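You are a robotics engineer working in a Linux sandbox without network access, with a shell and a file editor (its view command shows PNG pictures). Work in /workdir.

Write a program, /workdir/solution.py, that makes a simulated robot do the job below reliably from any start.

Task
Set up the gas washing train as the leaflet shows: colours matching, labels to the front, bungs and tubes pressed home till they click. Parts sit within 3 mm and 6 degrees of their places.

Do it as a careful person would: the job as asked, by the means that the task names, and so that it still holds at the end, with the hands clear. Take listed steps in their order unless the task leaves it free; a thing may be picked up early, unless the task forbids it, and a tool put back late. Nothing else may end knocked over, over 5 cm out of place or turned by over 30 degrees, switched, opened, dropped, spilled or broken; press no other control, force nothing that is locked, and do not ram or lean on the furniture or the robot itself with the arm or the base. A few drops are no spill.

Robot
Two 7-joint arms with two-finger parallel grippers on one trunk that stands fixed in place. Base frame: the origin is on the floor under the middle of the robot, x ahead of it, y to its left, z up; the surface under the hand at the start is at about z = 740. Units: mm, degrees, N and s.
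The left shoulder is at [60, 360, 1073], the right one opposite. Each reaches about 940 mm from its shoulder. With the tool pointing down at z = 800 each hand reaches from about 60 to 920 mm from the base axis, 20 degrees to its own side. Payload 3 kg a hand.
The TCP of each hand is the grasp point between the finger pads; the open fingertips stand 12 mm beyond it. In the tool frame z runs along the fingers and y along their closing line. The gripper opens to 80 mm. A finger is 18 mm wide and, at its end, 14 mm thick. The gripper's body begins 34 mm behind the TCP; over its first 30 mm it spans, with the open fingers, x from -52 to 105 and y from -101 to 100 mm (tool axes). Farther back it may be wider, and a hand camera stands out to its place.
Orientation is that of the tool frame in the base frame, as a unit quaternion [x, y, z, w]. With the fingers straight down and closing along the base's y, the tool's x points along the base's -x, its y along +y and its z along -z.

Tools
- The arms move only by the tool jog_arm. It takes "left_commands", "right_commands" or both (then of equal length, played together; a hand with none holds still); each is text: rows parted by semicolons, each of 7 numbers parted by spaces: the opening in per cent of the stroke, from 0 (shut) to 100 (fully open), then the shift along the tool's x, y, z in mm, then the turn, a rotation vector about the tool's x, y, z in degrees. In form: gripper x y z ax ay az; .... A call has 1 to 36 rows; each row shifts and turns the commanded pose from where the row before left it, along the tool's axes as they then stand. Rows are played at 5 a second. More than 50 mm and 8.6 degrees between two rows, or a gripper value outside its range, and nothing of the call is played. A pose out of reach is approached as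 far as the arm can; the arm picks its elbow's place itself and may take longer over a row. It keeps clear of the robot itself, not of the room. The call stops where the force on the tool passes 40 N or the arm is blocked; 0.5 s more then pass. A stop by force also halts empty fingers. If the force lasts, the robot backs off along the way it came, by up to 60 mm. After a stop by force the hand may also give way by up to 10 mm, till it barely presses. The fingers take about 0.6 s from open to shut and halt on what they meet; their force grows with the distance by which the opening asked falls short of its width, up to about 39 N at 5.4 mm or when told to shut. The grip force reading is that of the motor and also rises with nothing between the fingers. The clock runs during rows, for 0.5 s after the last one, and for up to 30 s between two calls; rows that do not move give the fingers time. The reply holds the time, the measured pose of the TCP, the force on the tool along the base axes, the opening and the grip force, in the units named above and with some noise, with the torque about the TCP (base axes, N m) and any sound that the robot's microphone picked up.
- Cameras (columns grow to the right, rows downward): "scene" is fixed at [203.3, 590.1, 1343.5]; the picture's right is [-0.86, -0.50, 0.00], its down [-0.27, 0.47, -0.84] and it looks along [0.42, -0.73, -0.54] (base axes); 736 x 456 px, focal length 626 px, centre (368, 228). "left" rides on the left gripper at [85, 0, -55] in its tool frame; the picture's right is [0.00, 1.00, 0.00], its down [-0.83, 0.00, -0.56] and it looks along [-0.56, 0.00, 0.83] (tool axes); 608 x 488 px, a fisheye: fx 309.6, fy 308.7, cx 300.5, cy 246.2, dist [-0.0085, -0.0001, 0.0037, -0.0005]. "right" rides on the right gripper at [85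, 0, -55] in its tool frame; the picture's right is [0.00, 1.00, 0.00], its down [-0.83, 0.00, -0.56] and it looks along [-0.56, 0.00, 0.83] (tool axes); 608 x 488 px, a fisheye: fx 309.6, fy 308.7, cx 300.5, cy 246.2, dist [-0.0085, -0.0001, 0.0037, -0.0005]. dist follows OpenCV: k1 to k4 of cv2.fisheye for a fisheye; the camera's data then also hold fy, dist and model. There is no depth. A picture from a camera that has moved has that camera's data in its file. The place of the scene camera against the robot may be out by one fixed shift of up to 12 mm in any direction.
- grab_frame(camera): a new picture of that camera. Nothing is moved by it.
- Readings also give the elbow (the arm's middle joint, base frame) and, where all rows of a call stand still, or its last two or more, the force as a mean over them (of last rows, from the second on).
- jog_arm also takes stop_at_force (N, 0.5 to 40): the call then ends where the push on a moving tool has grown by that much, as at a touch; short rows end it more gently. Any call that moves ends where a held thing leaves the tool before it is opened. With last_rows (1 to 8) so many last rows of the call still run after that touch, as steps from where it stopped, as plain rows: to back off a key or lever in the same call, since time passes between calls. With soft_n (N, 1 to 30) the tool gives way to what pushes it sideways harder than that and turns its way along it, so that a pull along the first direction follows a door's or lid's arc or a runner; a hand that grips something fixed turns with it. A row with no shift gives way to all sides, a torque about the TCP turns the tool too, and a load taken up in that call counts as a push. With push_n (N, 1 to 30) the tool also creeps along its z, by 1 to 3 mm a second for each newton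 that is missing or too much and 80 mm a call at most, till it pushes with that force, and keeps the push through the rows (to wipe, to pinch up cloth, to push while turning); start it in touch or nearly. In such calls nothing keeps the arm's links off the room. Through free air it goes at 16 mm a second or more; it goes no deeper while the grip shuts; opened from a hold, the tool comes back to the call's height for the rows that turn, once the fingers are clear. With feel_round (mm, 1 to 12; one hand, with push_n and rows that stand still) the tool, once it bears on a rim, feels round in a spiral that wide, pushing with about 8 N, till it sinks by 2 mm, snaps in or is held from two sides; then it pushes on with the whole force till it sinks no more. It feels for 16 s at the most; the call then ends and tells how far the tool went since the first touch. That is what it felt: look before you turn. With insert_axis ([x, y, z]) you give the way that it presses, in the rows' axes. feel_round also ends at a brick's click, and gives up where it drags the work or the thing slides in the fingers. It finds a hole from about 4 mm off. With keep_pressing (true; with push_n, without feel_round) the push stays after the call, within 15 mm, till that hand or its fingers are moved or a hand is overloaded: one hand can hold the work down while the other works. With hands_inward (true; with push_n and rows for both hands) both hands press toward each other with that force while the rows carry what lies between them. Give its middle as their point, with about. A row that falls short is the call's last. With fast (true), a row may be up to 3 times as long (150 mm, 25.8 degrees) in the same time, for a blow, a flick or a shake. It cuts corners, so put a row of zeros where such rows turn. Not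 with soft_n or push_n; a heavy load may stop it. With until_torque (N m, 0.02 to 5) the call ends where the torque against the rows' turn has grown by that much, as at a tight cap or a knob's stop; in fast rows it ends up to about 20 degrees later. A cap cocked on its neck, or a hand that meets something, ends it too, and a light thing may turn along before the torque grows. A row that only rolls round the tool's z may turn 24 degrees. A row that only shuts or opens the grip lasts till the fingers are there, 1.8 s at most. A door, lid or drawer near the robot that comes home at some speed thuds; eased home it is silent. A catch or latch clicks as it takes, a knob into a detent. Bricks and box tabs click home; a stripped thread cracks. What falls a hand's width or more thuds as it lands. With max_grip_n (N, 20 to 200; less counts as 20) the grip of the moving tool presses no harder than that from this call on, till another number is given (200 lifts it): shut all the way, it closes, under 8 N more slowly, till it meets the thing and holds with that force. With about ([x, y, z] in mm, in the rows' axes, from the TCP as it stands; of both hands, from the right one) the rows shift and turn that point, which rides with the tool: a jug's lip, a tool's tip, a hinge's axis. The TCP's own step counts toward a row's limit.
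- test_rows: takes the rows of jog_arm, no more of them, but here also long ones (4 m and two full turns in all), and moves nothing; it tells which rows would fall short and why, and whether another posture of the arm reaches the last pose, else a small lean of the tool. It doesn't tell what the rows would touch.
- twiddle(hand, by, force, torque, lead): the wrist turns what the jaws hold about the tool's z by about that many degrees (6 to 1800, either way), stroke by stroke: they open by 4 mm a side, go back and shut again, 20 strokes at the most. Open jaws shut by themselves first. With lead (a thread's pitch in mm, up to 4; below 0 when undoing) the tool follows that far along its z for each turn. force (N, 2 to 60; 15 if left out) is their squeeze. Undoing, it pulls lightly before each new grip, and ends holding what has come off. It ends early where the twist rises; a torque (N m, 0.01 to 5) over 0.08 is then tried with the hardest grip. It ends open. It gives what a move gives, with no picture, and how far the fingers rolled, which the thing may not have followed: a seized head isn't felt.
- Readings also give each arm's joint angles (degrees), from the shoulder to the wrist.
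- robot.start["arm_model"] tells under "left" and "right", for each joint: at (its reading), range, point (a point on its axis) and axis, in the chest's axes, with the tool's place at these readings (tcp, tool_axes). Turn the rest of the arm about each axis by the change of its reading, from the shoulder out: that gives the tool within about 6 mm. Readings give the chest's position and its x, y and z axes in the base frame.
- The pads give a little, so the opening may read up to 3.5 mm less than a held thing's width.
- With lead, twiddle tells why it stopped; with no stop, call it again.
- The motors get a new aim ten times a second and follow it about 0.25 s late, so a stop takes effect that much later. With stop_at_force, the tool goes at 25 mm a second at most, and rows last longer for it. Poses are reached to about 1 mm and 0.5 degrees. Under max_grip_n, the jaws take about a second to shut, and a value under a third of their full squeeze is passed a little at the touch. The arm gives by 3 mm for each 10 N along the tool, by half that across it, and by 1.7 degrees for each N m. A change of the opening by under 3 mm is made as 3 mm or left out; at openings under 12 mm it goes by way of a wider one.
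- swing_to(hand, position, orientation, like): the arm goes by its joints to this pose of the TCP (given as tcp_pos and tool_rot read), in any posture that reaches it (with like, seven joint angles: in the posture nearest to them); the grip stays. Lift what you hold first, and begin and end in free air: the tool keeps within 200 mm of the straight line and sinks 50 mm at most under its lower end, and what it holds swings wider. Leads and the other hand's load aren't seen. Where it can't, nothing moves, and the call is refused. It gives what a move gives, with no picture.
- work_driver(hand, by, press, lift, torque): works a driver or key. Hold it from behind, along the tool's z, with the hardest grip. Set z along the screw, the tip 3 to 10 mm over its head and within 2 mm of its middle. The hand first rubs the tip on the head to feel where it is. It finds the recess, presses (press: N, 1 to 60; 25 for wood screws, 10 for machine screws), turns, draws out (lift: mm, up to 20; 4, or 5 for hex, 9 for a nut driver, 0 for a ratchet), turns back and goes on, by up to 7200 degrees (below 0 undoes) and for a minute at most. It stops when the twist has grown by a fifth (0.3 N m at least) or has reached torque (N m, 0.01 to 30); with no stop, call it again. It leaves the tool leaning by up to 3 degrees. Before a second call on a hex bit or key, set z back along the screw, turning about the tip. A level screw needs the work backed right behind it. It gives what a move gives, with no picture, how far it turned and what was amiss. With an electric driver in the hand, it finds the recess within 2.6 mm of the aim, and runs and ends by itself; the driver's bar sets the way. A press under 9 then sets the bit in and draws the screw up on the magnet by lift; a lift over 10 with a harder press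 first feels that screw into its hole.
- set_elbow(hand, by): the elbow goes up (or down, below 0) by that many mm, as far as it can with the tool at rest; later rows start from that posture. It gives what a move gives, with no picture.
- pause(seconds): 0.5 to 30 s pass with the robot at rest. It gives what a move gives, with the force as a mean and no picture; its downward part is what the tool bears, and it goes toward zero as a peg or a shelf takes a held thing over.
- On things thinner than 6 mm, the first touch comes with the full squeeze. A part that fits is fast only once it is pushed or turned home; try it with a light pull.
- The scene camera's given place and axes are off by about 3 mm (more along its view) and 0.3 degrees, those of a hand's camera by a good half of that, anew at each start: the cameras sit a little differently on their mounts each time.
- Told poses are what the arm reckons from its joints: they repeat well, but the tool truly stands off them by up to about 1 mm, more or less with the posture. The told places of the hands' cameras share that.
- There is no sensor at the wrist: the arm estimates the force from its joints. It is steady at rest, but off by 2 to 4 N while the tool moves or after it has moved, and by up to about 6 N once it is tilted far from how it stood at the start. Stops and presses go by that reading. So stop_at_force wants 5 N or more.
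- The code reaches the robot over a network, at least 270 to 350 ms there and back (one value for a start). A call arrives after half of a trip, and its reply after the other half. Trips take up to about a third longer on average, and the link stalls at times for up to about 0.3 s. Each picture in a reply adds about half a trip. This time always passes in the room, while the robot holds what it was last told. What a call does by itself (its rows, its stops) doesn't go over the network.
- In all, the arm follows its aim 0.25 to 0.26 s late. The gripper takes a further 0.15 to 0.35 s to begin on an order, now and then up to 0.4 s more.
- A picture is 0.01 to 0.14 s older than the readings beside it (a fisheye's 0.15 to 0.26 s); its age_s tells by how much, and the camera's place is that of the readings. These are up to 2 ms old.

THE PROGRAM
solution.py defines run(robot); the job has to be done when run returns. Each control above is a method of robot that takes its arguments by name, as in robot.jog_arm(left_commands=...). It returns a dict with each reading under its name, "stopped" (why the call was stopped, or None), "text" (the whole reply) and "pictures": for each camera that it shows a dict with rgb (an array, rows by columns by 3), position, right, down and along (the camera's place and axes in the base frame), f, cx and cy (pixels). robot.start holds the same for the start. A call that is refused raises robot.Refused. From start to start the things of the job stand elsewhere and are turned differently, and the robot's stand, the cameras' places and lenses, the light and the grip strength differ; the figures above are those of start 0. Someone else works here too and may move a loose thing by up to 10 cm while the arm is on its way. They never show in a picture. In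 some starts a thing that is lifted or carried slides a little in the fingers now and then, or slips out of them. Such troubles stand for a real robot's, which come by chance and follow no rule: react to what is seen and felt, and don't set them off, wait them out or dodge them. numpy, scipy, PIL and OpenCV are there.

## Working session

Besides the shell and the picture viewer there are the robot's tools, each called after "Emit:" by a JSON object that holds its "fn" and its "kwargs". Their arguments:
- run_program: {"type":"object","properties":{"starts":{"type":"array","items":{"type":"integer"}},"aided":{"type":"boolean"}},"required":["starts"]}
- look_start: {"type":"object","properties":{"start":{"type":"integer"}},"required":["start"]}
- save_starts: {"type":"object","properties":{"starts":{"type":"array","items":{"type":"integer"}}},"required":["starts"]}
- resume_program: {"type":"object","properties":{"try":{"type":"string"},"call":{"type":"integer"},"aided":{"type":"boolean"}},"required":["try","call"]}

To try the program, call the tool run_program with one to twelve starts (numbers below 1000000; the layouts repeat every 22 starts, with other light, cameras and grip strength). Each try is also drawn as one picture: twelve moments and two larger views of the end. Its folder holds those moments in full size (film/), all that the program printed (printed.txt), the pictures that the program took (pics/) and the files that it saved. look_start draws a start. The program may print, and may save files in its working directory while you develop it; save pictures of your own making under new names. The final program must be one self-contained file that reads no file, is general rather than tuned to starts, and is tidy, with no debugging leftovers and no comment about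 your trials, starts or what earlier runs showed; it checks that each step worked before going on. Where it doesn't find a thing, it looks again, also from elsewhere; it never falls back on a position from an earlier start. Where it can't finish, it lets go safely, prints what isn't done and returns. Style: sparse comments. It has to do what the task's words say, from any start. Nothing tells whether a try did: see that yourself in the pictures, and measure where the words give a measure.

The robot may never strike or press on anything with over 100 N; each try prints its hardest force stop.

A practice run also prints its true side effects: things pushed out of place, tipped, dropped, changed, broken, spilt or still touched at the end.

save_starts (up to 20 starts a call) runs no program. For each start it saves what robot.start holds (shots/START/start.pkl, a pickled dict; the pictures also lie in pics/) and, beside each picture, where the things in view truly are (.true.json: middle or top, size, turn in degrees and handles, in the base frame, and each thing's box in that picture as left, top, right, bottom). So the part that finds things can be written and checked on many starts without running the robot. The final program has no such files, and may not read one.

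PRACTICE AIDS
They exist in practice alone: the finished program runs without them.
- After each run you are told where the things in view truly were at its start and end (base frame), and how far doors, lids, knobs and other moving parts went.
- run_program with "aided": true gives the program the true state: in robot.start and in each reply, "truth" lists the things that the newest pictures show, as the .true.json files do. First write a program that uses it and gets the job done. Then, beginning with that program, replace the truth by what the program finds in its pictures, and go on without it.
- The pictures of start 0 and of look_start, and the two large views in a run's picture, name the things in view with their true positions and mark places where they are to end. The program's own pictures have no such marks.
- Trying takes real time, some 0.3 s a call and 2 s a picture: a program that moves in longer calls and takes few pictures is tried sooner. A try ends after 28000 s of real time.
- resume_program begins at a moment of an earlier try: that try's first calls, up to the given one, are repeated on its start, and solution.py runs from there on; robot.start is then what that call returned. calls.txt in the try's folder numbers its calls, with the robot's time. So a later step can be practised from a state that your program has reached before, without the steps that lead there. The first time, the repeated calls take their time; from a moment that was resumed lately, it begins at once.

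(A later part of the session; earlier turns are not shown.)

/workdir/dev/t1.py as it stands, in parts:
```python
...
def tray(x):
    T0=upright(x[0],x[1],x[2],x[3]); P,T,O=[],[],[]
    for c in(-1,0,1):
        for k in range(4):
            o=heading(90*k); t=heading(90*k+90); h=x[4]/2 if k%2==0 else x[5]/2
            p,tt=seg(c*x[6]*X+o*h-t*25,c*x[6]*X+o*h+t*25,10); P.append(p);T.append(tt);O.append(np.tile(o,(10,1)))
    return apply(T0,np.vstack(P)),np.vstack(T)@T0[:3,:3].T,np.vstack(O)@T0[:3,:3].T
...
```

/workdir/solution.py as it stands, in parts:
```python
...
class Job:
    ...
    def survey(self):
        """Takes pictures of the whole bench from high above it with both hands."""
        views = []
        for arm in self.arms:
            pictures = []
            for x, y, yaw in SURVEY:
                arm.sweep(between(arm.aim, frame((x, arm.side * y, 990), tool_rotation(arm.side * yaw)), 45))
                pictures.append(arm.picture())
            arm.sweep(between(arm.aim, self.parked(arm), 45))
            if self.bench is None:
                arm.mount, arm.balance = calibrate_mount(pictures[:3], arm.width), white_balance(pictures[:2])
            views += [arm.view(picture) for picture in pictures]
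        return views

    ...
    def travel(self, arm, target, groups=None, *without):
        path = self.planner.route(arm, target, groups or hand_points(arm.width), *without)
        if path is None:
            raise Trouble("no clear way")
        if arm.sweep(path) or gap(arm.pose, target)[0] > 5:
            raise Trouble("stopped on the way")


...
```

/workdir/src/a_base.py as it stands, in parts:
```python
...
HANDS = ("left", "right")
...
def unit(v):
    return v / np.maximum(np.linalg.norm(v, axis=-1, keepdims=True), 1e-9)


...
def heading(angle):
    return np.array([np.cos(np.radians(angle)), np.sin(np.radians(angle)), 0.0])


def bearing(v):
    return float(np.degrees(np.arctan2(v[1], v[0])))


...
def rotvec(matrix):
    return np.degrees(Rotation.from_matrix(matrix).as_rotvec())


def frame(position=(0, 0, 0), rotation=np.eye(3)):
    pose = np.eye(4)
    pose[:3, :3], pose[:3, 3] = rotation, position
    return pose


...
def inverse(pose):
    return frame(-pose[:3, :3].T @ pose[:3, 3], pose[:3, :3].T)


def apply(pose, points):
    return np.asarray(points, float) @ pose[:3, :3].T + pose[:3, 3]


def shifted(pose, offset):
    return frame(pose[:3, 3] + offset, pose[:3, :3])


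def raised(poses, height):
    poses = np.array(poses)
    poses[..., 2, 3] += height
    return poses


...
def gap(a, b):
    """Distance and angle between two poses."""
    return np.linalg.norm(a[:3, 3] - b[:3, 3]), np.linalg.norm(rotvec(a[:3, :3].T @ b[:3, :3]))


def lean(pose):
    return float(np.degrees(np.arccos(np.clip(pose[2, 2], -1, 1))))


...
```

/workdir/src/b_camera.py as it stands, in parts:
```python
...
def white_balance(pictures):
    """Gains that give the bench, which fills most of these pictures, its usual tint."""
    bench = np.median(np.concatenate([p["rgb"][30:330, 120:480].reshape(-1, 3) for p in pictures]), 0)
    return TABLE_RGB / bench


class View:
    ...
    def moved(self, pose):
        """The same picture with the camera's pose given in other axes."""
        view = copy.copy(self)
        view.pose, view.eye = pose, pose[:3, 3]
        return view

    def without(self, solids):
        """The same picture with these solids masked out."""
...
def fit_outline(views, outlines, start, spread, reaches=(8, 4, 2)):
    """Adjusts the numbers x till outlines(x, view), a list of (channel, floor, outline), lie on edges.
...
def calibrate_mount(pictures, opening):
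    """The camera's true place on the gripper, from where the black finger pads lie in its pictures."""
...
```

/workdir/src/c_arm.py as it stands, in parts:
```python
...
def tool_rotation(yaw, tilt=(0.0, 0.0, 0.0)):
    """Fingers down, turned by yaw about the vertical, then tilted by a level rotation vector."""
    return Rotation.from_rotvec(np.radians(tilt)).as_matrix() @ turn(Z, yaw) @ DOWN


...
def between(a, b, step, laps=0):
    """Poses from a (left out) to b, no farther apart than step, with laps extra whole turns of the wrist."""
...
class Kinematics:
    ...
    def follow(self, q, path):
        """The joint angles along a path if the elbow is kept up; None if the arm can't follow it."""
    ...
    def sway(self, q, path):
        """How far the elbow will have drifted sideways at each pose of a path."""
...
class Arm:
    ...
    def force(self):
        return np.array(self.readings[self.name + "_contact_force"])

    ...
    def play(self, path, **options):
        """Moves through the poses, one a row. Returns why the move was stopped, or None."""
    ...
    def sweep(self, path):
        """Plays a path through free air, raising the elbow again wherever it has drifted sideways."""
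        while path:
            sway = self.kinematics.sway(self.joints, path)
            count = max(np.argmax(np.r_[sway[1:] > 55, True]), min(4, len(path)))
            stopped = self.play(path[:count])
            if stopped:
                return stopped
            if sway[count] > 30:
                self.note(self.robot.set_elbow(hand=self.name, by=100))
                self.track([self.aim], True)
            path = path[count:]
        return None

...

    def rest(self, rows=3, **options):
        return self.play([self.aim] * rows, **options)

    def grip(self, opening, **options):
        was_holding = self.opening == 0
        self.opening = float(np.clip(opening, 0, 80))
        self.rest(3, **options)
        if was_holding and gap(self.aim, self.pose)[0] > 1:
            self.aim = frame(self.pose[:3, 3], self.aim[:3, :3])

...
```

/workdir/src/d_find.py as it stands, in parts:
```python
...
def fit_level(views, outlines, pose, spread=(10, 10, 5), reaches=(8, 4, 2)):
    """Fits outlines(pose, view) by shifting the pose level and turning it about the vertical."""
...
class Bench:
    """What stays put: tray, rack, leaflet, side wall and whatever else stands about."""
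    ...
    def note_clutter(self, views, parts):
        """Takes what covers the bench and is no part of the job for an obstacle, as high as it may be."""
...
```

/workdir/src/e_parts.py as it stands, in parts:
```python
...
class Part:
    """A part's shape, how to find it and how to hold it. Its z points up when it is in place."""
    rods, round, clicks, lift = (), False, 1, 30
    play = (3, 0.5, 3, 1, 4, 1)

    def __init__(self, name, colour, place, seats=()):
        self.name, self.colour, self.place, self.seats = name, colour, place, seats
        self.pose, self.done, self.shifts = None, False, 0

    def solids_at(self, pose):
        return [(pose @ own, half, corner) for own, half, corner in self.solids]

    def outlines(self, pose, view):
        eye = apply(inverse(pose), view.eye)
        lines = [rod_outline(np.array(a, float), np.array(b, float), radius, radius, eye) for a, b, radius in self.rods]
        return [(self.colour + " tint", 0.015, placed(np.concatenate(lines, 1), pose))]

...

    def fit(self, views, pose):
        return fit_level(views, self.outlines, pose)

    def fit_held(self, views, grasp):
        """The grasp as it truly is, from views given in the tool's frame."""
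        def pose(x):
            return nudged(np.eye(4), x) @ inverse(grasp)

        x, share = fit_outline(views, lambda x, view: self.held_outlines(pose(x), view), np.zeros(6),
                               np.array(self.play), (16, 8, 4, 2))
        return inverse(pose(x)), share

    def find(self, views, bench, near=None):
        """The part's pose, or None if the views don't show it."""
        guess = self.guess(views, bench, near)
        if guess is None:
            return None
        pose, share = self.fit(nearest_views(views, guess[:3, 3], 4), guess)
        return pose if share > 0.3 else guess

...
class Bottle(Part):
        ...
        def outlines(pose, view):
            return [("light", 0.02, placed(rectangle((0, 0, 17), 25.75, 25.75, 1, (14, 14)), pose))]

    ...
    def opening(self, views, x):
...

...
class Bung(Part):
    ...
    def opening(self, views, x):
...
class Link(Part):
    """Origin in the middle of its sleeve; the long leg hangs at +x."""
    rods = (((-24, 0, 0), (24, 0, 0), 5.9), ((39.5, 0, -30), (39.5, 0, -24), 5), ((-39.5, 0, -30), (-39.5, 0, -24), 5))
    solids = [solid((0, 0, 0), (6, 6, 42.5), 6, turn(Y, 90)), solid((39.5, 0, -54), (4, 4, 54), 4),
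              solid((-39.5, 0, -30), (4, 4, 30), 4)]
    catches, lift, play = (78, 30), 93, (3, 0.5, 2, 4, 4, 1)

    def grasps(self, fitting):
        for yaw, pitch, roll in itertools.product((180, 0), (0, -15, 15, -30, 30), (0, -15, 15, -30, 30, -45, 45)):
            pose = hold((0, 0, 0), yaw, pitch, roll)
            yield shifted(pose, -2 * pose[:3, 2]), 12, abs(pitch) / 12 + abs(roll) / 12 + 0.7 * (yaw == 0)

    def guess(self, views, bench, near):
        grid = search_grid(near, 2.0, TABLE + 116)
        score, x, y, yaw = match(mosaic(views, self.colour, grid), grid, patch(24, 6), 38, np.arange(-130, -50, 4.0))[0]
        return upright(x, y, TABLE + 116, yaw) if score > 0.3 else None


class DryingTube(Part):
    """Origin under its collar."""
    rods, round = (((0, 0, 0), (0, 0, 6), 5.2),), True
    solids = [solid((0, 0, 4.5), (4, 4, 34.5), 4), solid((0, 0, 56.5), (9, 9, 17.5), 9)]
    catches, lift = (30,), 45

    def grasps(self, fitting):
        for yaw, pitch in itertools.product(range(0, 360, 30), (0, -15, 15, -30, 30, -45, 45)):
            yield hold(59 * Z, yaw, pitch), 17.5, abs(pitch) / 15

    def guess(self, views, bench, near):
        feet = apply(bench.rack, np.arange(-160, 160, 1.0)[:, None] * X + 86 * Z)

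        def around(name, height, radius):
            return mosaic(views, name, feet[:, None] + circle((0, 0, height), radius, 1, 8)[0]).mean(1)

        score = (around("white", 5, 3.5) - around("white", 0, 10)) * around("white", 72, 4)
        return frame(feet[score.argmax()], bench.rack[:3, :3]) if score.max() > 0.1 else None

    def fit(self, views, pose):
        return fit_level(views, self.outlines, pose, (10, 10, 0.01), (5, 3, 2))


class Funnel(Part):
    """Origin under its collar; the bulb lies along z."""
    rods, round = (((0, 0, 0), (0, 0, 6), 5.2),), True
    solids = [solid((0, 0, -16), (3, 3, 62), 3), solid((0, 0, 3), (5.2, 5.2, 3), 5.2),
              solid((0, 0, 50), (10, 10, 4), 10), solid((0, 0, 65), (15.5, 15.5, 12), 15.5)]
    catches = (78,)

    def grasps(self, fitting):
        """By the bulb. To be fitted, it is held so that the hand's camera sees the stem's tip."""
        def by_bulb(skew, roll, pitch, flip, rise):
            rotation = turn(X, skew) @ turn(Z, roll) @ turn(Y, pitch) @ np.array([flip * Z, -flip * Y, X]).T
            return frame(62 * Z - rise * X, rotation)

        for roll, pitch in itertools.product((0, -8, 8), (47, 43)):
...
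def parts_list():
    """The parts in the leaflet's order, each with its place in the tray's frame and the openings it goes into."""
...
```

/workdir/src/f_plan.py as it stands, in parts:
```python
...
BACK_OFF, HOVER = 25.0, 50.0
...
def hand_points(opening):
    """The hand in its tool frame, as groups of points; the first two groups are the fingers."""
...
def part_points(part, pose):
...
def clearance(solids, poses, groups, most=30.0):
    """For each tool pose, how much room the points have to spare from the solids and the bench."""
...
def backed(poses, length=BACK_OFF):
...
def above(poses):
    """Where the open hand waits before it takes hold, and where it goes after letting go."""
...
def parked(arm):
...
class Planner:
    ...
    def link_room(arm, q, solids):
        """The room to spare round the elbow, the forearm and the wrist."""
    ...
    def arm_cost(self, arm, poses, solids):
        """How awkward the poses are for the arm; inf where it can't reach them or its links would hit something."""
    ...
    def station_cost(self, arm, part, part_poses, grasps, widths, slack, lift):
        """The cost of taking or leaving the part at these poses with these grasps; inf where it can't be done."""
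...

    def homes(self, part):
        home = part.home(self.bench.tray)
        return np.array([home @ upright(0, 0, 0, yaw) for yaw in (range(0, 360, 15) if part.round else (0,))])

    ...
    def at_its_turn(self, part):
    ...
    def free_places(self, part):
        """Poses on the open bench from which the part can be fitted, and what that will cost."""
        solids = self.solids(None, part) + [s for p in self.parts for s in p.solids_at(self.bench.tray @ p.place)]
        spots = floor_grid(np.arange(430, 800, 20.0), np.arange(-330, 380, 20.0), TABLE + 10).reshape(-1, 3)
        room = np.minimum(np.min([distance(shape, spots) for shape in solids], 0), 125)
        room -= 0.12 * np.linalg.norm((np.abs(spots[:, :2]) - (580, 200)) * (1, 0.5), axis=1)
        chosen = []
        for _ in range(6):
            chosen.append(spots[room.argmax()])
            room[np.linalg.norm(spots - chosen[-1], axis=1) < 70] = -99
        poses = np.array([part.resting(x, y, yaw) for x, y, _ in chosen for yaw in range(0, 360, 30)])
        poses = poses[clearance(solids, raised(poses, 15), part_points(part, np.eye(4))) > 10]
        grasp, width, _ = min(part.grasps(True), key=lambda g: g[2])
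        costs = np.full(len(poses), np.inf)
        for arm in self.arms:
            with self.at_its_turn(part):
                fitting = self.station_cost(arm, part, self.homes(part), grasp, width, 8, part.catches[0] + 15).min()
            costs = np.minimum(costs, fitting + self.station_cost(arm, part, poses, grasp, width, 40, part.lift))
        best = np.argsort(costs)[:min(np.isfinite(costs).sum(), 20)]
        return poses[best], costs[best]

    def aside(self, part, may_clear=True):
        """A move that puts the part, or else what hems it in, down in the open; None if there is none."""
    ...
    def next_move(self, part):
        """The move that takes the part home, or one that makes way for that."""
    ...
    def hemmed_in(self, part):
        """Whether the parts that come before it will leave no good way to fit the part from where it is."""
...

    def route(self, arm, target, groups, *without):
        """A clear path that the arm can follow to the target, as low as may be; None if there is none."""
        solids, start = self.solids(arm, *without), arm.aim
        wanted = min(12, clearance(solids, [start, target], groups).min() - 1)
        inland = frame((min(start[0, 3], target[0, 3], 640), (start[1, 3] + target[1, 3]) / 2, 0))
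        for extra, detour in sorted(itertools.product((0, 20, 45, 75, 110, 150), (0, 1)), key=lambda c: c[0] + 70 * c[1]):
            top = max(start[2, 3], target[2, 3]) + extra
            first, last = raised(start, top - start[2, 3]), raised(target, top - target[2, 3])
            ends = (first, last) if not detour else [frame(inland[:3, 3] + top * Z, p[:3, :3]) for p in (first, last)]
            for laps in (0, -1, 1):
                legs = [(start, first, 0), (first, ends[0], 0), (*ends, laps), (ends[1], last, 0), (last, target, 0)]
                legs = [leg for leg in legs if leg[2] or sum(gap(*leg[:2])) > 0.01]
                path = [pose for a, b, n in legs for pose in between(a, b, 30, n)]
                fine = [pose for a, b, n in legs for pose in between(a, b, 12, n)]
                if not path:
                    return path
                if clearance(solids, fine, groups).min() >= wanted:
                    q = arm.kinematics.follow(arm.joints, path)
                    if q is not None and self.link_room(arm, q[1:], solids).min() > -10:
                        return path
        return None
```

```bash
cd /workdir && cat > src/g_job.py <<'E'


# ---------------------------------------------------------------- the job

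SURVEY = ((480, 330, 0), (480, 90, 0), (660, 70, 0), (660, 330, 0), (790, 290, -80), (780, 110, -130), (600, 330, -125))
HOPS = [radius * heading(angle) for radius, count in ((1.3, 6), (2.6, 10), (4, 14))
        for angle in np.arange(count) * 360 / count]


class Trouble(Exception):
    pass


class Job:
    def __init__(self, robot):
        readings = dict(robot.start)
        self.arms = [Arm(robot, name, readings) for name in HANDS]
        self.parts = parts_list()
        self.bench = self.planner = None
        self.held = None

    # ---- moving and looking

    def outline(self, arm):
        """The points of the hand and of what it holds."""
        load = part_points(self.held.part, inverse(self.held.grasp)) if self.held and self.held.arm is arm else []
        return hand_points(arm.width) + load

    def travel(self, arm, target):
        path = self.planner.route(arm, target, self.outline(arm))
        if path is None:
            raise Trouble("no clear way")
        stopped = arm.sweep(path)
        self.check_hold()
        if stopped or gap(arm.pose, target)[0] > 6:
            raise Trouble("the arm was stopped on its way")

    def park(self, arms):
        for arm in arms:
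            if gap(arm.pose, parked(arm))[0] > 10:
                self.travel(arm, parked(arm))

    def look(self, arm, pose):
        """Pictures from both sides of a tool pose, or from higher up where there is no room."""
        across = unit(pose[:3, 1] * (1, 1, 0))
        across *= 1 if across @ (arm.aim - pose)[:3, 3] > 0 else -1
        solids, views = self.planner.solids(arm), []
        for side in (1, -1):
            poses = np.array([shifted(pose, side * reach * across + rise * Z)
                              for reach, rise in ((38, 0), (38, 25), (20, 0), (38, 55), (20, 55), (0, 0))])
            free = (clearance(solids, poses, self.outline(arm)) > 5) & np.isfinite(self.planner.arm_cost(arm, poses, solids))
            self.travel(arm, poses[free.argmax()] if free.any() else pose)
            views.append(arm.view())
        return views

    def survey(self):
        """Takes pictures of the whole bench from high above it with both hands."""
        views = []
        for arm in self.arms:
            pictures = []
            for x, y, yaw in SURVEY:
                arm.sweep(between(arm.aim, frame((x, arm.side * y, 990), tool_rotation(arm.side * yaw)), 45))
                pictures.append(arm.picture())
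            arm.sweep(between(arm.aim, parked(arm), 45))
            if self.bench is None:
                arm.mount, arm.balance = calibrate_mount(pictures[:3], arm.width), white_balance(pictures[:2])
            views += [arm.view(picture) for picture in pictures]
        return views

    def begin(self):
        for arm in self.arms:
            arm.opening = 80.0
            arm.move(parked(arm), 45)
        views = self.survey()
        self.bench = Bench(views)
        for part in self.parts:
            part.pose = part.find(views, self.bench)
        self.bench.note_clutter(views, self.parts)
        self.planner = Planner(self.arms, self.bench, self.parts)

    def search(self):
        """Looks for all loose parts anew."""
        self.park(self.arms)
        for arm in self.arms:
            arm.grip(80)
        views = self.survey()
        for part in self.parts:
            if not part.done:
                part.pose = part.find(views, self.bench)

    # ---- taking hold

    def locate(self, part, views, shift):
        pose, share = part.refit(views, self.bench)
        if share < 0.35 or gap(pose, part.pose)[0] > shift:
            raise Trouble(f"the {part.name} isn't where it was")
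        part.pose = pose

    def take(self, move):
        arm, part, grasp = move.arm, move.part, move.grasp
        self.park(other for other in self.arms if other is not arm)
        arm.grip(move.width + move.slack)
        views = self.look(arm, above(part.pose @ grasp))
        self.locate(part, views, 30)
        if not self.planner.still_free(move):
            return False
        self.travel(arm, above(part.pose @ grasp))
        arm.move(backed(part.pose @ grasp), 12)
        views.append(arm.view())
        self.locate(part, views[-1:], 4)
        self.locate(part, views, 4)
        arm.move(backed(part.pose @ grasp), 12)
        arm.settle(backed(part.pose @ grasp), np.zeros(3))
        if arm.move(backed(arm.aim, -BACK_OFF), 4, stop_at_force=9):
            raise Trouble(f"the hand met something at the {part.name}")
        grasp = inverse(part.pose) @ arm.pose
        arm.grip(0)
        if not -8 < arm.width - move.width < 5:
            raise Trouble(f"the fingers missed the {part.name}")
        self.held, part.pose = move._replace(grasp=grasp, width=arm.width), None
        if arm.move(raised(arm.aim, part.lift), 5, stop_at_force=14):
            self.check_hold()
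            raise Trouble(f"the {part.name} doesn't come free")
        return True

    def check_hold(self):
        if self.held and self.held.arm.width < self.held.width / 2:
            name, self.held = self.held.part.name, None
            raise Trouble(f"the {name} slipped out")

    def check_grasp(self, views):
        """Measures how the part sits in the fingers."""
        held = self.held
        grasp, share = held.part.fit_held([view.moved(held.arm.mount) for view in views], held.grasp)
        if share > 0.3:
            self.held = held._replace(grasp=grasp)
        return self.held.grasp

    def let_go(self, pose):
        arm, part = self.held.arm, self.held.part
        opening, self.held, part.pose = self.held.width + 11, None, pose
        arm.grip(opening)
        arm.move(backed(arm.aim), 6, stop_at_force=14)
        arm.move(raised(arm.aim, HOVER), 20)

    # ---- putting down and fitting

    def lower(self, arm, home, bottom, catches):
        """Goes down to a height over the tool pose home, slowly where a touch is due. Returns the height reached."""
        top = height = arm.pose[2, 3] - home[2, 3]
        path = []
        while height > bottom:
            height -= 1.2 if any(-3 < height - catch < 6 for catch in catches) else 4
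            path.append(raised(arm.aim, height - top))
        stopped = arm.play(path, stop_at_force=7)
        self.check_hold()
        return arm.pose[2, 3] - home[2, 3], bool(stopped)

    def put_down(self):
        arm, part, goal = self.held.arm, self.held.part, self.held.goal
        self.travel(arm, raised(goal @ self.held.grasp, 25))
        tool = goal @ self.check_grasp([arm.view()])
        arm.move(raised(tool, 12), 10)
        self.lower(arm, tool, -5, (0,))
        part.shifts += 1
        self.let_go(goal)

    def line_up(self):
        """Brings the held part just over its opening. Returns its pose at home."""
        arm, part, goal = self.held.arm, self.held.part, self.held.goal
        views = self.look(arm, raised(goal @ self.held.grasp, part.catches[0] + 18))
        to_part = inverse(self.check_grasp(views) @ arm.mount)
        home = part.home(self.bench.tray, [view.without(part.solids_at(view.pose @ to_part)) for view in views])
        if part.round:
            home[:3, :3] = goal[:3, :3]
        height = part.catches[0] + 6
        self.travel(arm, raised(home @ self.held.grasp, height + 8))
        tool = raised(home @ self.check_grasp([arm.view()]), height)
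        arm.move(tool, 6)
        arm.settle(tool, apply(inverse(self.held.grasp), part.tip))
        return home

    def insert(self, home):
        """Lowers the part into its opening; where it lands on a rim, tries round that spot."""
        arm, part = self.held.arm, self.held.part
        tool, centre, last = home @ self.held.grasp, arm.aim, np.inf
        hops = list(HOPS)
        while True:
            height, _ = self.lower(arm, tool, -1.5, part.catches + (0,))
            if height < 3:
                return
            if height < last - 8:
                centre, hops = arm.aim, list(HOPS)
            if not hops:
                raise Trouble(f"the {part.name} doesn't go in")
            last = height
            over = raised(centre, arm.pose[2, 3] + 4 - centre[2, 3])
            arm.play([raised(arm.aim, 4), shifted(over, hops.pop(0))])

    def press(self, unloaded):
        """Presses the part home till it clicks."""
        arm, part, depth = self.held.arm, self.held.part, 0.0
        while arm.heard.count("snap") < part.clicks and arm.force[2] - unloaded[2] < 31 and depth < 20:
            depth += 1.4
            if arm.move(raised(arm.aim, -1.4), 0.7):
                depth = 0
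                break
        arm.move(raised(arm.aim, max(depth - 1, 0)), 3)
        return arm.heard.count("snap") >= part.clicks

    def fit(self):
        arm, part = self.held.arm, self.held.part
        home = self.line_up()
        arm.heard, unloaded = "", arm.force
        self.insert(home)
        clicked = self.press(unloaded)
        self.let_go(home)
        part.done = True
        if not clicked:
            print(f"The {part.name} didn't click.")

    # ---- the whole job

    def carry_out(self, move):
        try:
            if self.take(move):
                self.fit() if move.fitting else self.put_down()
        except Trouble as trouble:
            print(f"{trouble}: looking again.")
            self.recover(move.arm)

    def recover(self, arm):
        if self.held:
            raise Trouble("held")
        arm.grip(arm.width + 10)
        arm.move(above(arm.aim), 8, stop_at_force=14)
        self.search()

    def work(self):
        self.begin()
        for part in self.parts[3:]:
            for _ in range(4):
                move = not part.shifts and self.planner.hemmed_in(part) and self.planner.aside(part)
                if not move:
                    break
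                self.carry_out(move)
        for part in self.parts:
            for _ in range(6):
                move = not part.done and part.pose is not None and self.planner.next_move(part)
                if not move:
                    break
                self.carry_out(move)
            if not part.done:
                print(f"The {part.name} isn't in place.")
        self.park(self.arms)


def run(robot):
    Job(robot).work()
E
python3 - <<'E'
p='src/c_arm.py'; s=open(p).read()
s=s.replace('''    def rest(self''','''    def settle(self, pose, point):
        """Takes out what is left of the error at a point of the tool's frame."""
        for _ in range(3):
            miss = apply(pose, point) - apply(self.pose, point)
            if np.linalg.norm(miss[:2]) < 0.3 and abs(miss[2]) < 0.8:
                break
            self.play([shifted(self.aim, 0.9 * miss)])

    def rest(self''')
s=s.replace("np.r_[sway[1:] > 55, True]","np.r_[sway[1:] > 65, True]").replace("sway[count] > 30","sway[count] > 45")
open(p,'w').write(s)
p='src/e_parts.py'; s=open(p).read()
s=s.replace('''    def fit_held(self''','''    def refit(self, views, bench):
        return self.fit(views, self.pose)

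    def fit_held(self''')
s=s.replace("        return fit_level(views, self.outlines, pose)\n","        return fit_level(views, self.outlines, pose, reaches=(12, 6, 3, 2))\n")
s=s.replace("    rods, round, clicks, lift = (), False, 1, 30\n","    rods, round, clicks, lift, tip = (), False, 1, 30, (0, 0, 0)\n")
s=s.replace("    catches, lift, play = (78, 30), 93, (3, 0.5, 2, 4, 4, 1)","    catches, lift, tip, play = (78, 30), 93, (39.5, 0, -108), (3, 0.5, 2, 4, 4, 1)")
s=s.replace("    catches, lift = (30,), 45","    catches, lift, tip = (30,), 45, (0, 0, -30)")
s=s.replace("    catches = (78,)","    catches, tip = (78,), (0, 0, -78)")
s=s.replace('''    def fit(self, views, pose):
        x, share = fit_outline(views, lambda x, view: self.outlines(nudged''','''    def refit(self, views, bench):
        guess = self.guess(views, bench, self.pose[:3, 3]) if len(views) == 2 else None
        return self.fit(views, self.pose if guess is None else guess)

    def fit(self, views, pose):
        x, share = fit_outline(views, lambda x, view: self.outlines(nudged''')
open(p,'w').write(s)
p='src/f_plan.py'; s=open(p).read()
s=s.replace('''    def homes(self''','''    def still_free(self, move):
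        """Whether the move's grasp can be taken where its part is now known to be."""
        part = move.part
        return np.isfinite(self.station_cost(move.arm, part, part.pose, move.grasp, move.width, move.slack - 2, part.lift)[0])

    def homes(self''')
s=s.replace('''            with self.at_its_turn(part):
                fitting = self.station_cost(arm, part, self.homes(part), grasp, width, 8, part.catches[0] + 15).min()
            costs = np.minimum(costs, fitting + self.station_cost(arm, part, poses, grasp, width, 40, part.lift))''','''            with self.at_its_turn(part):
                fitting = self.station_cost(arm, part, self.homes(part), grasp, width, 8, part.catches[0] + 15).min()
                costs = np.minimum(costs, fitting + self.station_cost(arm, part, poses, grasp, width, 40, part.lift))''')
open(p,'w').write(s)
E
cat > dev/hook.py <<'E'


import pickle, json, traceback, time as _time
NAMES={'red bottle':'generator bottle','blue bottle':'wash bottle','yellow bottle':'trap bottle'}
def _f(x):
    if isinstance(x,np.ndarray) and x.shape==(4,4): return f'[{x[0,3]:.1f} {x[1,3]:.1f} {x[2,3]:.1f} y{bearing(x[:,0] if lean(x)<45 or lean(x)>135 else x[:,2]):.1f} l{lean(x):.1f}]'
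    if isinstance(x,np.ndarray): return str(np.round(x,1).tolist())
    if isinstance(x,float): return f'{x:.2f}'
    return str(x)
class Proxy:
    def __init__(s, robot):
        s.r=robot; s.start=robot.start; s.n=0; s.truth={}; s.log=open('log.txt','w'); s.views=[]; s.fits=[]; s.fresh=[]; s.moved=[]
        for t in s.start.get('truth',[]): s.truth[t['name']]=t
    def __getattr__(s,name):
        f=getattr(s.r,name)
        def g(**k):
            r=f(**k); s.n+=1
            s.fresh=[t['name'] for t in r.get('truth',[])]
            for t in r.get('truth',[]): s.truth[t['name']]=t
            h='left' if 'left_commands' in k or k.get('hand')=='left' else 'right'
            if name=='grab_frame': s.log.write(f"{s.n} pic {k['camera']}\n"); r['pictures'][k['camera']]['n']=s.n
            else:
                o=' '.join(f'{a[:4]}={b}' for a,b in k.items() if not a.endswith('commands') and a!='hand')
                s.log.write(f"{s.n} t{r.get('clock')} {name[:3]} {h[0]} {o} p{r.get(h+'_tcp_pos')} w{r.get(h+'_width')} F{r.get(h+'_contact_force')} q{[round(x) for x in r.get(h+'_joint angles',[])]} {(r.get('stopped') or '')[:110]} {r.get('heard') or ''}\n")
            s.log.flush()
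            return r
        return g
    def say(s,*a):
        s.log.write(f'#{s.n} '+' '.join(map(_f,a))+'\n'); s.log.flush()
    def tr(s,n):
        n=NAMES.get(n,n); t=s.truth.get(n); return f"T{'' if n in s.fresh else '(old)'}{[int(c) for c in t['centre']]} y{t['yaw']:.0f} l{t['tilt']}" if t else ''
    def close(s):
        pickle.dump((s.views,s.fits),open('rec.pkl','wb'))
def instrument(R):
    def wrap_(cls,name,after):
        f=cls.__dict__[name]
        def g(self,*a,**k):
            r=f(self,*a,**k); after(self,r,*a); return r
        setattr(cls,name,g)
    view0=Arm.view
    def view(self,picture=None):
        picture=picture or self.picture(); v=view0(self,picture); v.id=len(R.views)
        R.views.append(dict(pic={a:b for a,b in picture.items() if a!='rgb'},pose=v.pose,opening=v.opening,balance=self.balance,hand=self.name,mount=self.mount,truth={n:R.truth[n] for n in R.fresh})); return v
    Arm.view=view
    def refit(p,r,views,bench):
        R.fits.append(('refit',p.name,[v.id for v in views],p.pose,r)); R.say('refit',p.name,len(views),r[0],r[1],R.tr(p.name))
    for c in (Part,Funnel): wrap_(c,'refit',refit)
    def held(p,r,views,grasp):
        R.fits.append(('held',p.name,[v.id for v in views],grasp,r)); d=inverse(r[0])@grasp
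        R.say('held',p.name,len(views),np.r_[d[:3,3],rotvec(d[:3,:3])],'tip',apply(inverse(r[0]),p.tip)-apply(inverse(grasp),p.tip),r[1])
    wrap_(Part,'fit_held',held)
    def home(p,r,tray,views=()):
        if len(views): R.fits.append(('home',p.name,[v.id for v in views],tray,r,[(s.name,s.pose) for s,x in p.seats])); R.say('home',p.name,r,'vs tray',(r-tray@p.place)[:2,3])
    for c in (Part,Bottle): wrap_(c,'home',home)
    wrap_(Job,'lower',lambda j,r,*a: R.say('lower',float(r[0]),r[1]))
    wrap_(Job,'press',lambda j,r,*a: R.say('press',r,j.held.arm.heard.split()))
    co=Job.carry_out
    def carry_out(j,m):
        R.say('=== MOVE',m.part.name,m.arm.name,'fit' if m.fitting else 'aside',float(m.cost),'tool',m.part.pose@m.grasp,'to',m.goal@m.grasp,f'cpu{_time.process_time():.0f}')
        pickle.dump((j.bench.__dict__,[(p.pose,p.done,p.shifts) for p in j.parts],[(a.mount,a.balance,a.told_mount) for a in j.arms]),open(f'state{R.n}.pkl','wb')) if 0 else None
        return co(j,m)
    Job.carry_out=carry_out
    T0=Trouble.__init__
    def ti(self,*a): R.say('!!! TROUBLE',*a); T0(self,*a)
    Trouble.__init__=ti
_run=run
def run(robot):
    R=Proxy(robot); instrument(R)
    try: _run(R)
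    except Exception: R.say(traceback.format_exc()); print(traceback.format_exc()[-400:])
    finally: R.close()
E
./build dev/hook.py
```

```text
1577 solution.py
```

Emit:
{"fn": "run_program", "kwargs": {"starts": [21,14], "aided": true}}

```text
start 21: the program ran to its end; ended at 544 s after 291 calls; force stops 0; side effects: none; picture: runs/014_start21/film.png
truly, at the start (base frame, mm): generator bottle middle [561.0, 53.0, 782.0], turned 127.0 degrees; wash bottle middle [723.0, 353.0, 782.0], turned 10.0 degrees; trap bottle middle [577.0, 379.0, 782.0], turned 169.0 degrees; red bung middle [708.0, 280.0, 753.0], turned -79.0 degrees; blue bung middle [787.0, -226.0, 753.0], turned 25.0 degrees; yellow bung middle [620.0, -138.0, 753.0], turned 173.0 degrees; blue link tube middle [794.0, 142.0, 805.0], turned -90.0 degrees; yellow link tube middle [794.0, -27.0, 805.0], turned -90.0 degrees; thistle funnel middle [777.0, -315.0, 749.0], turned -61.0 degrees; drying tube middle [794.0, 222.0, 848.0], turned -90.0 degrees; tubing rack middle [794.0, 77.0, 783.0], turned -90.0 degrees; sodium ball middle [649.0, 500.0, 763.0], turned -90.0 degrees
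truly, at the end (base frame, mm): generator bottle middle [636.0, 151.0, 788.0], turned -90.0 degrees; wash bottle middle [723.0, 353.0, 782.0], turned 10.0 degrees; trap bottle middle [577.0, 379.0, 782.0], turned 169.0 degrees; red bung middle [708.0, 280.0, 753.0], turned -79.0 degrees; blue bung middle [787.0, -226.0, 753.0], turned 25.0 degrees; yellow bung middle [620.0, -138.0, 753.0], turned 173.0 degrees; blue link tube middle [794.0, 142.0, 805.0], turned -90.0 degrees; yellow link tube middle [794.0, -27.0, 805.0], turned -90.0 degrees; thistle funnel middle [777.0, -315.0, 749.0], turned -61.0 degrees; drying tube middle [794.0, 222.0, 848.0], turned -90.0 degrees; tubing rack middle [794.0, 77.0, 783.0], turned -90.0 degrees; leaflet middle [994.0, 75.0, 873.0], turned -92.0 degrees; sodium ball middle [649.0, 500.0, 763.0], turned -90.0 degrees; chloride ball middle [711.0, 500.0, 772.0], turned -90.0 degrees; thumb nut middle [810.0, 496.0, 755.0], turned 90.0 degrees; chloride ball middle [649.0, 560.0, 772.0], turned -90.0 degrees
the thistle funnel isn't where it was: looking again.
the thistle funnel isn't where it was: looking again.
the thistle funnel isn't where it was: looking again.
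the thistle funnel isn't where it was: looking again.
no clear way: looking again.
^^^^^^^
  File "solution.py", line 1484, in recover
    self.search()
    ~~~~~~~~~~~^^
  File "solution.py", line 1330, in search
    self.park(self.arms)
    ~~~~~~~~~^^^^^^^^^^^
  File "solution.py", line 1288, in park
    self.travel(arm, parked(arm))
    ~~~~~~~~~~~^^^^^^^^^^^^^^^^^^
  File "solution.py", line 1279, in travel
    raise Trouble("no clear way")
<run_path>.Trouble: no clear way

start 14: the program ran to its end; ended at 142 s after 75 calls; force stops 0; side effects: none; picture: runs/014_start14/film.png
truly, at the start (base frame, mm): generator bottle middle [496.0, -20.0, 782.0], turned 0.0 degrees; wash bottle middle [437.0, 231.0, 782.0], turned 91.0 degrees; trap bottle middle [466.0, 127.0, 782.0], turned -118.0 degrees; red bung middle [554.0, 289.0, 753.0], turned -62.0 degrees; blue bung middle [561.0, -275.0, 753.0], turned 61.0 degrees; yellow bung middle [552.0, -127.0, 753.0], turned -120.0 degrees; blue link tube middle [748.0, 156.0, 805.0], turned -90.0 degrees; yellow link tube middle [747.0, -13.0, 805.0], turned -90.0 degrees; thistle funnel middle [723.0, -185.0, 749.0], turned -5.0 degrees; drying tube middle [748.0, 236.0, 848.0], turned -90.0 degrees; tubing rack middle [747.0, 91.0, 783.0], turned -90.0 degrees; leaflet middle [928.0, 84.0, 873.0], turned -98.0 degrees; chloride ball middle [661.0, 500.0, 772.0], turned -90.0 degrees; sodium ball middle [599.0, 500.0, 763.0], turned -90.0 degrees
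truly, at the end (base frame, mm): generator bottle middle [585.0, 150.0, 788.0], turned -90.0 degrees; wash bottle middle [437.0, 231.0, 782.0], turned 91.0 degrees; trap bottle middle [466.0, 127.0, 782.0], turned -118.0 degrees; red bung middle [554.0, 289.0, 753.0], turned -62.0 degrees; blue bung middle [561.0, -275.0, 753.0], turned 61.0 degrees; yellow bung middle [552.0, -127.0, 753.0], turned -120.0 degrees; blue link tube middle [748.0, 156.0, 805.0], turned -90.0 degrees; yellow link tube middle [747.0, -13.0, 805.0], turned -90.0 degrees; thistle funnel middle [723.0, -185.0, 749.0], turned -5.0 degrees; drying tube middle [748.0, 236.0, 848.0], turned -90.0 degrees; tubing rack middle [747.0, 91.0, 783.0], turned -90.0 degrees; leaflet middle [928.0, 84.0, 873.0], turned -98.0 degrees; sodium ball middle [599.0, 500.0, 763.0], turned -90.0 degrees; chloride ball middle [661.0, 500.0, 772.0], turned -90.0 degrees; thumb nut middle [760.0, 496.0, 755.0], turned 90.0 degrees; chloride ball middle [599.0, 560.0, 772.0], turned -90.0 degrees
no clear way: looking again.
^^^^^^^
  File "solution.py", line 1484, in recover
    self.search()
    ~~~~~~~~~~~^^
  File "solution.py", line 1330, in search
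    self.park(self.arms)
    ~~~~~~~~~^^^^^^^^^^^
  File "solution.py", line 1288, in park
    self.travel(arm, parked(arm))
    ~~~~~~~~~~~^^^^^^^^^^^^^^^^^^
  File "solution.py", line 1279, in travel
    raise Trouble("no clear way")
<run_path>.Trouble: no clear way
```

```bash
cd /workdir
sed -n '/=== MOVE/,$p' runs/014_start14/log.txt | cut -c1-190 | head -60; grep '^#' runs/014_start21/log.txt | head -8 | cut -c1-200
```

```text
#42 === MOVE red bottle right fit 0.00 tool [495.3 -20.3 797.0 y-89.9 l180.0] to [585.1 149.9 803.0 y180.0 l180.0] cpu16
43 t85.2 jog r  p[370.1, -339.3, 1049.9] w66.1 F[-1.5, 0.6, -3.5] q[-11, -44, 14, 160, 11, 64, -6]  
44 t87.0 jog r  p[399.1, -232.3, 1050.3] w66.1 F[-2.1, -0.5, -3.0] q[2, -34, 18, 153, 12, 60, -19]  
45 t88.5 set r by=100 p[399.3, -233.3, 1050.0] w66.1 F[-1.3, -1.2, -1.7] q[17, -32, 3, 153, 2, 59, -11]  
46 t92.3 jog r  p[456.7, -20.5, 872.3] w66.1 F[-1.4, 0.2, -2.1] q[31, 15, 9, 133, -4, 33, -46]  
47 pic right
48 t94.6 jog r  p[533.0, -20.4, 872.1] w66.1 F[1.0, 1.0, -1.7] q[28, 22, 8, 120, -5, 38, -51]  
49 pic right
#49 refit red bottle 2 [497.0 -20.7 740.0 y0.4 l0.0] 0.72 T[496, -20, 782] y0 l0
50 t96.9 jog r  p[497.5, -20.5, 872.1] w66.1 F[-1.1, 0.1, -1.5] q[29, 19, 8, 127, -5, 35, -49]  
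51 t98.7 jog r  p[496.6, -20.4, 821.2] w66.1 F[0.6, 0.8, -1.5] q[32, 25, 6, 126, -5, 29, -49]  
52 pic right
#52 refit red bottle 1 [497.0 -20.2 740.0 y0.4 l0.0] 0.65 T[496, -20, 782] y0 l0
#52 refit red bottle 3 [497.1 -20.5 740.0 y0.3 l0.0] 0.67 T[496, -20, 782] y0 l0
53 t100.5 jog r  p[497.5, -20.6, 822.2] w66.1 F[0.1, 0.6, -2.0] q[32, 25, 6, 126, -5, 29, -49]  
54 t101.6 jog r  p[497.4, -20.6, 822.0] w66.1 F[0.3, 0.7, -1.7] q[32, 25, 6, 126, -5, 29, -49]  
55 t103.8 jog r stop=9 p[497.3, -20.1, 797.0] w66.1 F[-0.3, -0.5, -1.9] q[32, 28, 5, 125, -6, 26, -49]  
56 t105.7 jog r  p[497.2, -20.1, 796.7] w49.7 F[0.8, -0.6, -2.2] q[32, 28, 5, 126, -6, 26, -48]  
57 t107.8 jog r stop=14 p[497.3, -20.7, 826.3] w49.7 F[-0.7, -0.7, -2.0] q[31, 24, 6, 126, -5, 30, -49]  
58 t111.4 jog r  p[585.6, 111.7, 837.6] w49.7 F[0.9, 0.8, -3.2] q[49, 44, -8, 88, 8, 48, 37]  
59 pic right
60 t113.8 jog r  p[585.3, 187.3, 838.6] w49.7 F[1.3, -0.6, -2.7] q[51, 55, -8, 69, 7, 57, 43]  
61 pic right
#61 held red bottle 2 [-0.8, -0.3, 0.4, 0.0, -0.0, -0.4] tip [-0.8, -0.3, 0.4] 1.00
#61 home red bottle [585.3 149.9 746.0 y-90.0 l0.0] vs tray [0.2, 0.0]
62 t116.0 jog r  p[585.7, 149.9, 835.1] w49.7 F[0.0, 0.1, -1.7] q[51, 50, -9, 79, 10, 52, 39]  
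63 pic right
#63 held red bottle 1 [-0.0, 0.0, 0.0, 0.0, 0.0, -0.1] tip [0.0, 0.0, 0.0] 0.97
64 t117.9 jog r  p[584.8, 149.8, 826.1] w49.7 F[1.4, -0.1, -2.6] q[51, 50, -9, 80, 10, 51, 39]  
65 t119.0 jog r  p[584.9, 149.9, 826.5] w49.7 F[1.4, 0.2, -2.4] q[51, 50, -9, 80, 10, 51, 39]  
66 t120.3 jog r  p[585.8, 150.4, 827.1] w49.7 F[1.2, 0.3, -2.1] q[51, 50, -9, 79, 10, 51, 39]  
67 t121.5 jog r  p[584.6, 149.6, 826.3] w49.7 F[1.0, 0.0, -2.3] q[51, 50, -9, 80, 10, 51, 39]  
68 t125.5 jog r stop=7 p[585.1, 149.2, 802.8] w49.7 F[-0.5, -0.1, 0.6] q[51, 53, -9, 79, 10, 49, 39]  
#68 lower -0.68 False
69 t126.7 jog r  p[585.1, 149.2, 802.8] w49.7 F[-0.3, 0.2, 0.9] q[51, 53, -9, 79, 10, 49, 39]  
#69 press True []
70 t128.6 jog r  p[585.0, 149.0, 801.8] w60.9 F[0.7, -0.4, -2.0] q[51, 53, -9, 79, 10, 49, 39]  
71 t130.5 jog r stop=14 p[585.0, 149.2, 825.9] w60.9 F[-0.1, 0.5, -1.3] q[51, 50, -9, 80, 9, 51, 40]  
72 t131.9 jog r  p[585.0, 148.8, 876.3] w60.9 F[0.3, 0.6, -1.9] q[51, 45, -9, 80, 8, 55, 40]  
#72 === MOVE blue bottle left fit 6.95 tool [437.0 231.0 797.0 y2.5 l180.0] to [585.0 59.9 803.0 y180.0 l180.0] cpu18
#72 !!! TROUBLE no clear way
73 t136.4 jog l  p[369.4, 339.7, 1049.7] w80.1 F[-1.5, 0.1, -1.9] q[-4, -44, 8, 161, 6, 63, -1]  
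74 t140.3 jog l stop=14 p[368.9, 340.1, 1124.4] w80.1 F[-1.2, 0.1, -2.3] q[-4, -46, 6, 151, 5, 75, -1]  
75 t142.0 jog l  p[370.3, 340.4, 1050.0] w80.1 F[-0.9, 0.5, -1.7] q[-4, -43, 7, 160, 6, 63, -1]  
#75 !!! TROUBLE no clear way
#75 Traceback (most recent call last):
  File "solution.py", line 1473, in carry_out
    if self.take(move):
       ~~~~~~~~~^^^^^^
  File "solution.py", line 1348, in take
    self.park(other for other in self.arms if other is not arm)
    ~~~~~~~~~^^^^^^^^^^^^^^^^^^^^^^^^^^^^^^^^^^^^^^^^^^^^^^^^^^
  File "solution.py", line 1288, in park
    self.travel(arm, parked(arm))
    ~~~~~~~~~~~^^^^^^^^^^^^^^^^^^
  File "solution.py", line 1279, in travel
    raise Trouble("no clear way")
<run_path>.Trouble: no clear way

During handling of the above exception, another exception occurred:
#42 === MOVE thistle funnel right aside 8.18 tool [715.7 -327.3 756.8 y-168.6 l174.2] to [571.6 -330.0 756.9 y0.0 l175.0] cpu15
#47 refit thistle funnel 2 [756.4 -326.5 776.8 y-166.9 l78.1] 0.45 T[777, -315, 749] y-61 l85
#47 !!! TROUBLE the thistle funnel isn't where it was
#93 === MOVE thistle funnel right aside 7.94 tool [715.6 -327.9 757.1 y-168.5 l174.5] to [571.6 -330.0 756.9 y0.0 l175.0] cpu24
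#98 refit thistle funnel 2 [756.8 -324.6 772.4 y-165.1 l69.5] 0.42 T[777, -315, 749] y-61 l85
#98 !!! TROUBLE the thistle funnel isn't where it was
#149 === MOVE thistle funnel right aside 8.53 tool [715.6 -327.6 756.1 y-168.6 l175.2] to [571.6 -330.0 756.9 y0.0 l175.0] cpu32
#154 refit thistle funnel 2 [760.9 -324.1 768.9 y-166.6 l78.5] 0.50 T[777, -315, 749] y-61 l85
```

```bash
cd /workdir && python3 - <<'E'
p='src/f_plan.py'; s=open(p).read()
a=s.index('    def route(')
s=s[:a]+'''    def route(self, arm, target, groups):
        """A clear path that the arm can follow to the target, as low as may be; None if there is none."""
        solids, start = self.solids(arm), arm.aim
        wanted = min(14, clearance(solids, [start, target], groups).min() - 1)
        low = min(start[2, 3], target[2, 3])
        inland = (min(start[0, 3], target[0, 3], 620), (start[1, 3] + target[1, 3]) / 2)
        ways = itertools.product((0, 20, 45, 75, 110, 150, 200, 260), (0, 1))
        for extra, detour in sorted(ways, key=lambda way: way[0] + 120 * way[1]):
            first, last = (raised(pose, max(low + extra - pose[2, 3], 0)) for pose in (start, target))
            ends = [frame((*inland, low + extra), pose[:3, :3]) if detour else pose for pose in (first, last)]
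            for laps in (0, -1, 1):
                legs = [(start, first, 0), (first, ends[0], 0), (*ends, laps), (ends[1], last, 0), (last, target, 0)]
                legs = [leg for leg in legs if leg[2] or sum(gap(*leg[:2])) > 0.01] or legs[-1:]
                path = [pose for a, b, n in legs for pose in between(a, b, 30, n)]
                if clearance(solids, [pose for a, b, n in legs for pose in between(a, b, 12, n)], groups).min() >= wanted:
                    q = arm.kinematics.follow(arm.joints, path)
                    if q is not None and self.link_room(arm, q[1:], solids).min() > -10:
                        return path
        return None
'''
open(p,'w').write(s)
p='src/c_arm.py'; s=open(p).read()
a=s.index('        for _ in range(3):\n            miss'); b=s.index('    def rest(')
s=s[:a]+'''        miss = apply(pose, point) - apply(self.pose, point)
        if np.linalg.norm(miss) > 0.6:
            self.play([shifted(self.aim, 0.7 * miss)])

'''+s[b:]
s=s.replace("Takes out what is left of the error","Takes out most of what is left of the error")
open(p,'w').write(s)
p='src/g_job.py'; s=open(p).read()
s=s.replace('''        arm.grip(move.width + move.slack)
        views = self.look(arm, above(part.pose @ grasp))
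''','''        arm.opening = 80.0
        views = self.look(arm, shifted(above(part.pose @ grasp), -part.pose[:3, :3] @ grasp[:3, 3] * (1, 1, 0)))
''')
s=s.replace('''        self.travel(arm, above(part.pose @ grasp))
''','''        arm.grip(move.width + move.slack)
        self.travel(arm, above(part.pose @ grasp))
''')
s=s.replace("return hand_points(arm.width) + load","return hand_points(max(arm.width, arm.opening)) + load")
s=s.replace('''        arm.move(backed(part.pose @ grasp), 12)
        arm.settle(backed(part.pose @ grasp), np.zeros(3))
        if arm.move(backed(arm.aim, -BACK_OFF), 4, stop_at_force=9):''','''        if arm.move(part.pose @ grasp, 4, stop_at_force=9):''')
s=s.replace('''        arm.move(raised(arm.aim, max(depth - 1, 0)), 3)
''','''        if depth > 1:
            arm.move(raised(arm.aim, depth - 1), 3)
''')
s=s.replace('''        arm.move(backed(arm.aim), 6, stop_at_force=14)
        arm.move(raised(arm.aim, HOVER), 20)
''','''        arm.play(between(arm.aim, backed(arm.aim), 6) + between(backed(arm.aim), above(arm.aim), 20))
''')
open(p,'w').write(s)
E
./build dev/hook.py
```

```text
1572 solution.py
```

Emit:
{"fn": "run_program", "kwargs": {"starts": [21], "aided": true}}

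```text
start 21: the program ran to its end; ended at 681 s after 354 calls; force stops 0; side effects: none; picture: runs/015_start21/film.png
truly, at the start (base frame, mm): generator bottle middle [561.0, 53.0, 782.0], turned 127.0 degrees; wash bottle middle [723.0, 353.0, 782.0], turned 10.0 degrees; trap bottle middle [577.0, 379.0, 782.0], turned 169.0 degrees; red bung middle [708.0, 280.0, 753.0], turned -79.0 degrees; blue bung middle [787.0, -226.0, 753.0], turned 25.0 degrees; yellow bung middle [620.0, -138.0, 753.0], turned 173.0 degrees; blue link tube middle [794.0, 142.0, 805.0], turned -90.0 degrees; yellow link tube middle [794.0, -27.0, 805.0], turned -90.0 degrees; thistle funnel middle [777.0, -315.0, 749.0], turned -61.0 degrees; drying tube middle [794.0, 222.0, 848.0], turned -90.0 degrees; tubing rack middle [794.0, 77.0, 783.0], turned -90.0 degrees; sodium ball middle [649.0, 500.0, 763.0], turned -90.0 degrees
truly, at the end (base frame, mm): generator bottle middle [635.0, 150.0, 788.0], turned -90.0 degrees; wash bottle middle [723.0, 353.0, 782.0], turned 10.0 degrees; trap bottle middle [577.0, 379.0, 782.0], turned 169.0 degrees; red bung middle [708.0, 280.0, 753.0], turned -79.0 degrees; blue bung middle [787.0, -226.0, 753.0], turned 25.0 degrees; yellow bung middle [620.0, -138.0, 753.0], turned 173.0 degrees; blue link tube middle [794.0, 142.0, 805.0], turned -90.0 degrees; yellow link tube middle [794.0, -27.0, 805.0], turned -90.0 degrees; thistle funnel middle [777.0, -315.0, 749.0], turned -61.0 degrees; drying tube middle [794.0, 222.0, 848.0], turned -90.0 degrees; sodium ball middle [649.0, 500.0, 763.0], turned -90.0 degrees
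the thistle funnel isn't where it was: looking again.
the thistle funnel isn't where it was: looking again.
the thistle funnel isn't where it was: looking again.
the thistle funnel isn't where it was: looking again.
the red bottle isn't where it was: looking again.
the arm was stopped on its way: looking again.
^^^^^^^
  File "solution.py", line 1479, in recover
    self.search()
    ~~~~~~~~~~~^^
  File "solution.py", line 1326, in search
    self.park(self.arms)
    ~~~~~~~~~^^^^^^^^^^^
  File "solution.py", line 1284, in park
    self.travel(arm, parked(arm))
    ~~~~~~~~~~~^^^^^^^^^^^^^^^^^^
  File "solution.py", line 1275, in travel
    raise Trouble("no clear way")
<run_path>.Trouble: no clear way
```

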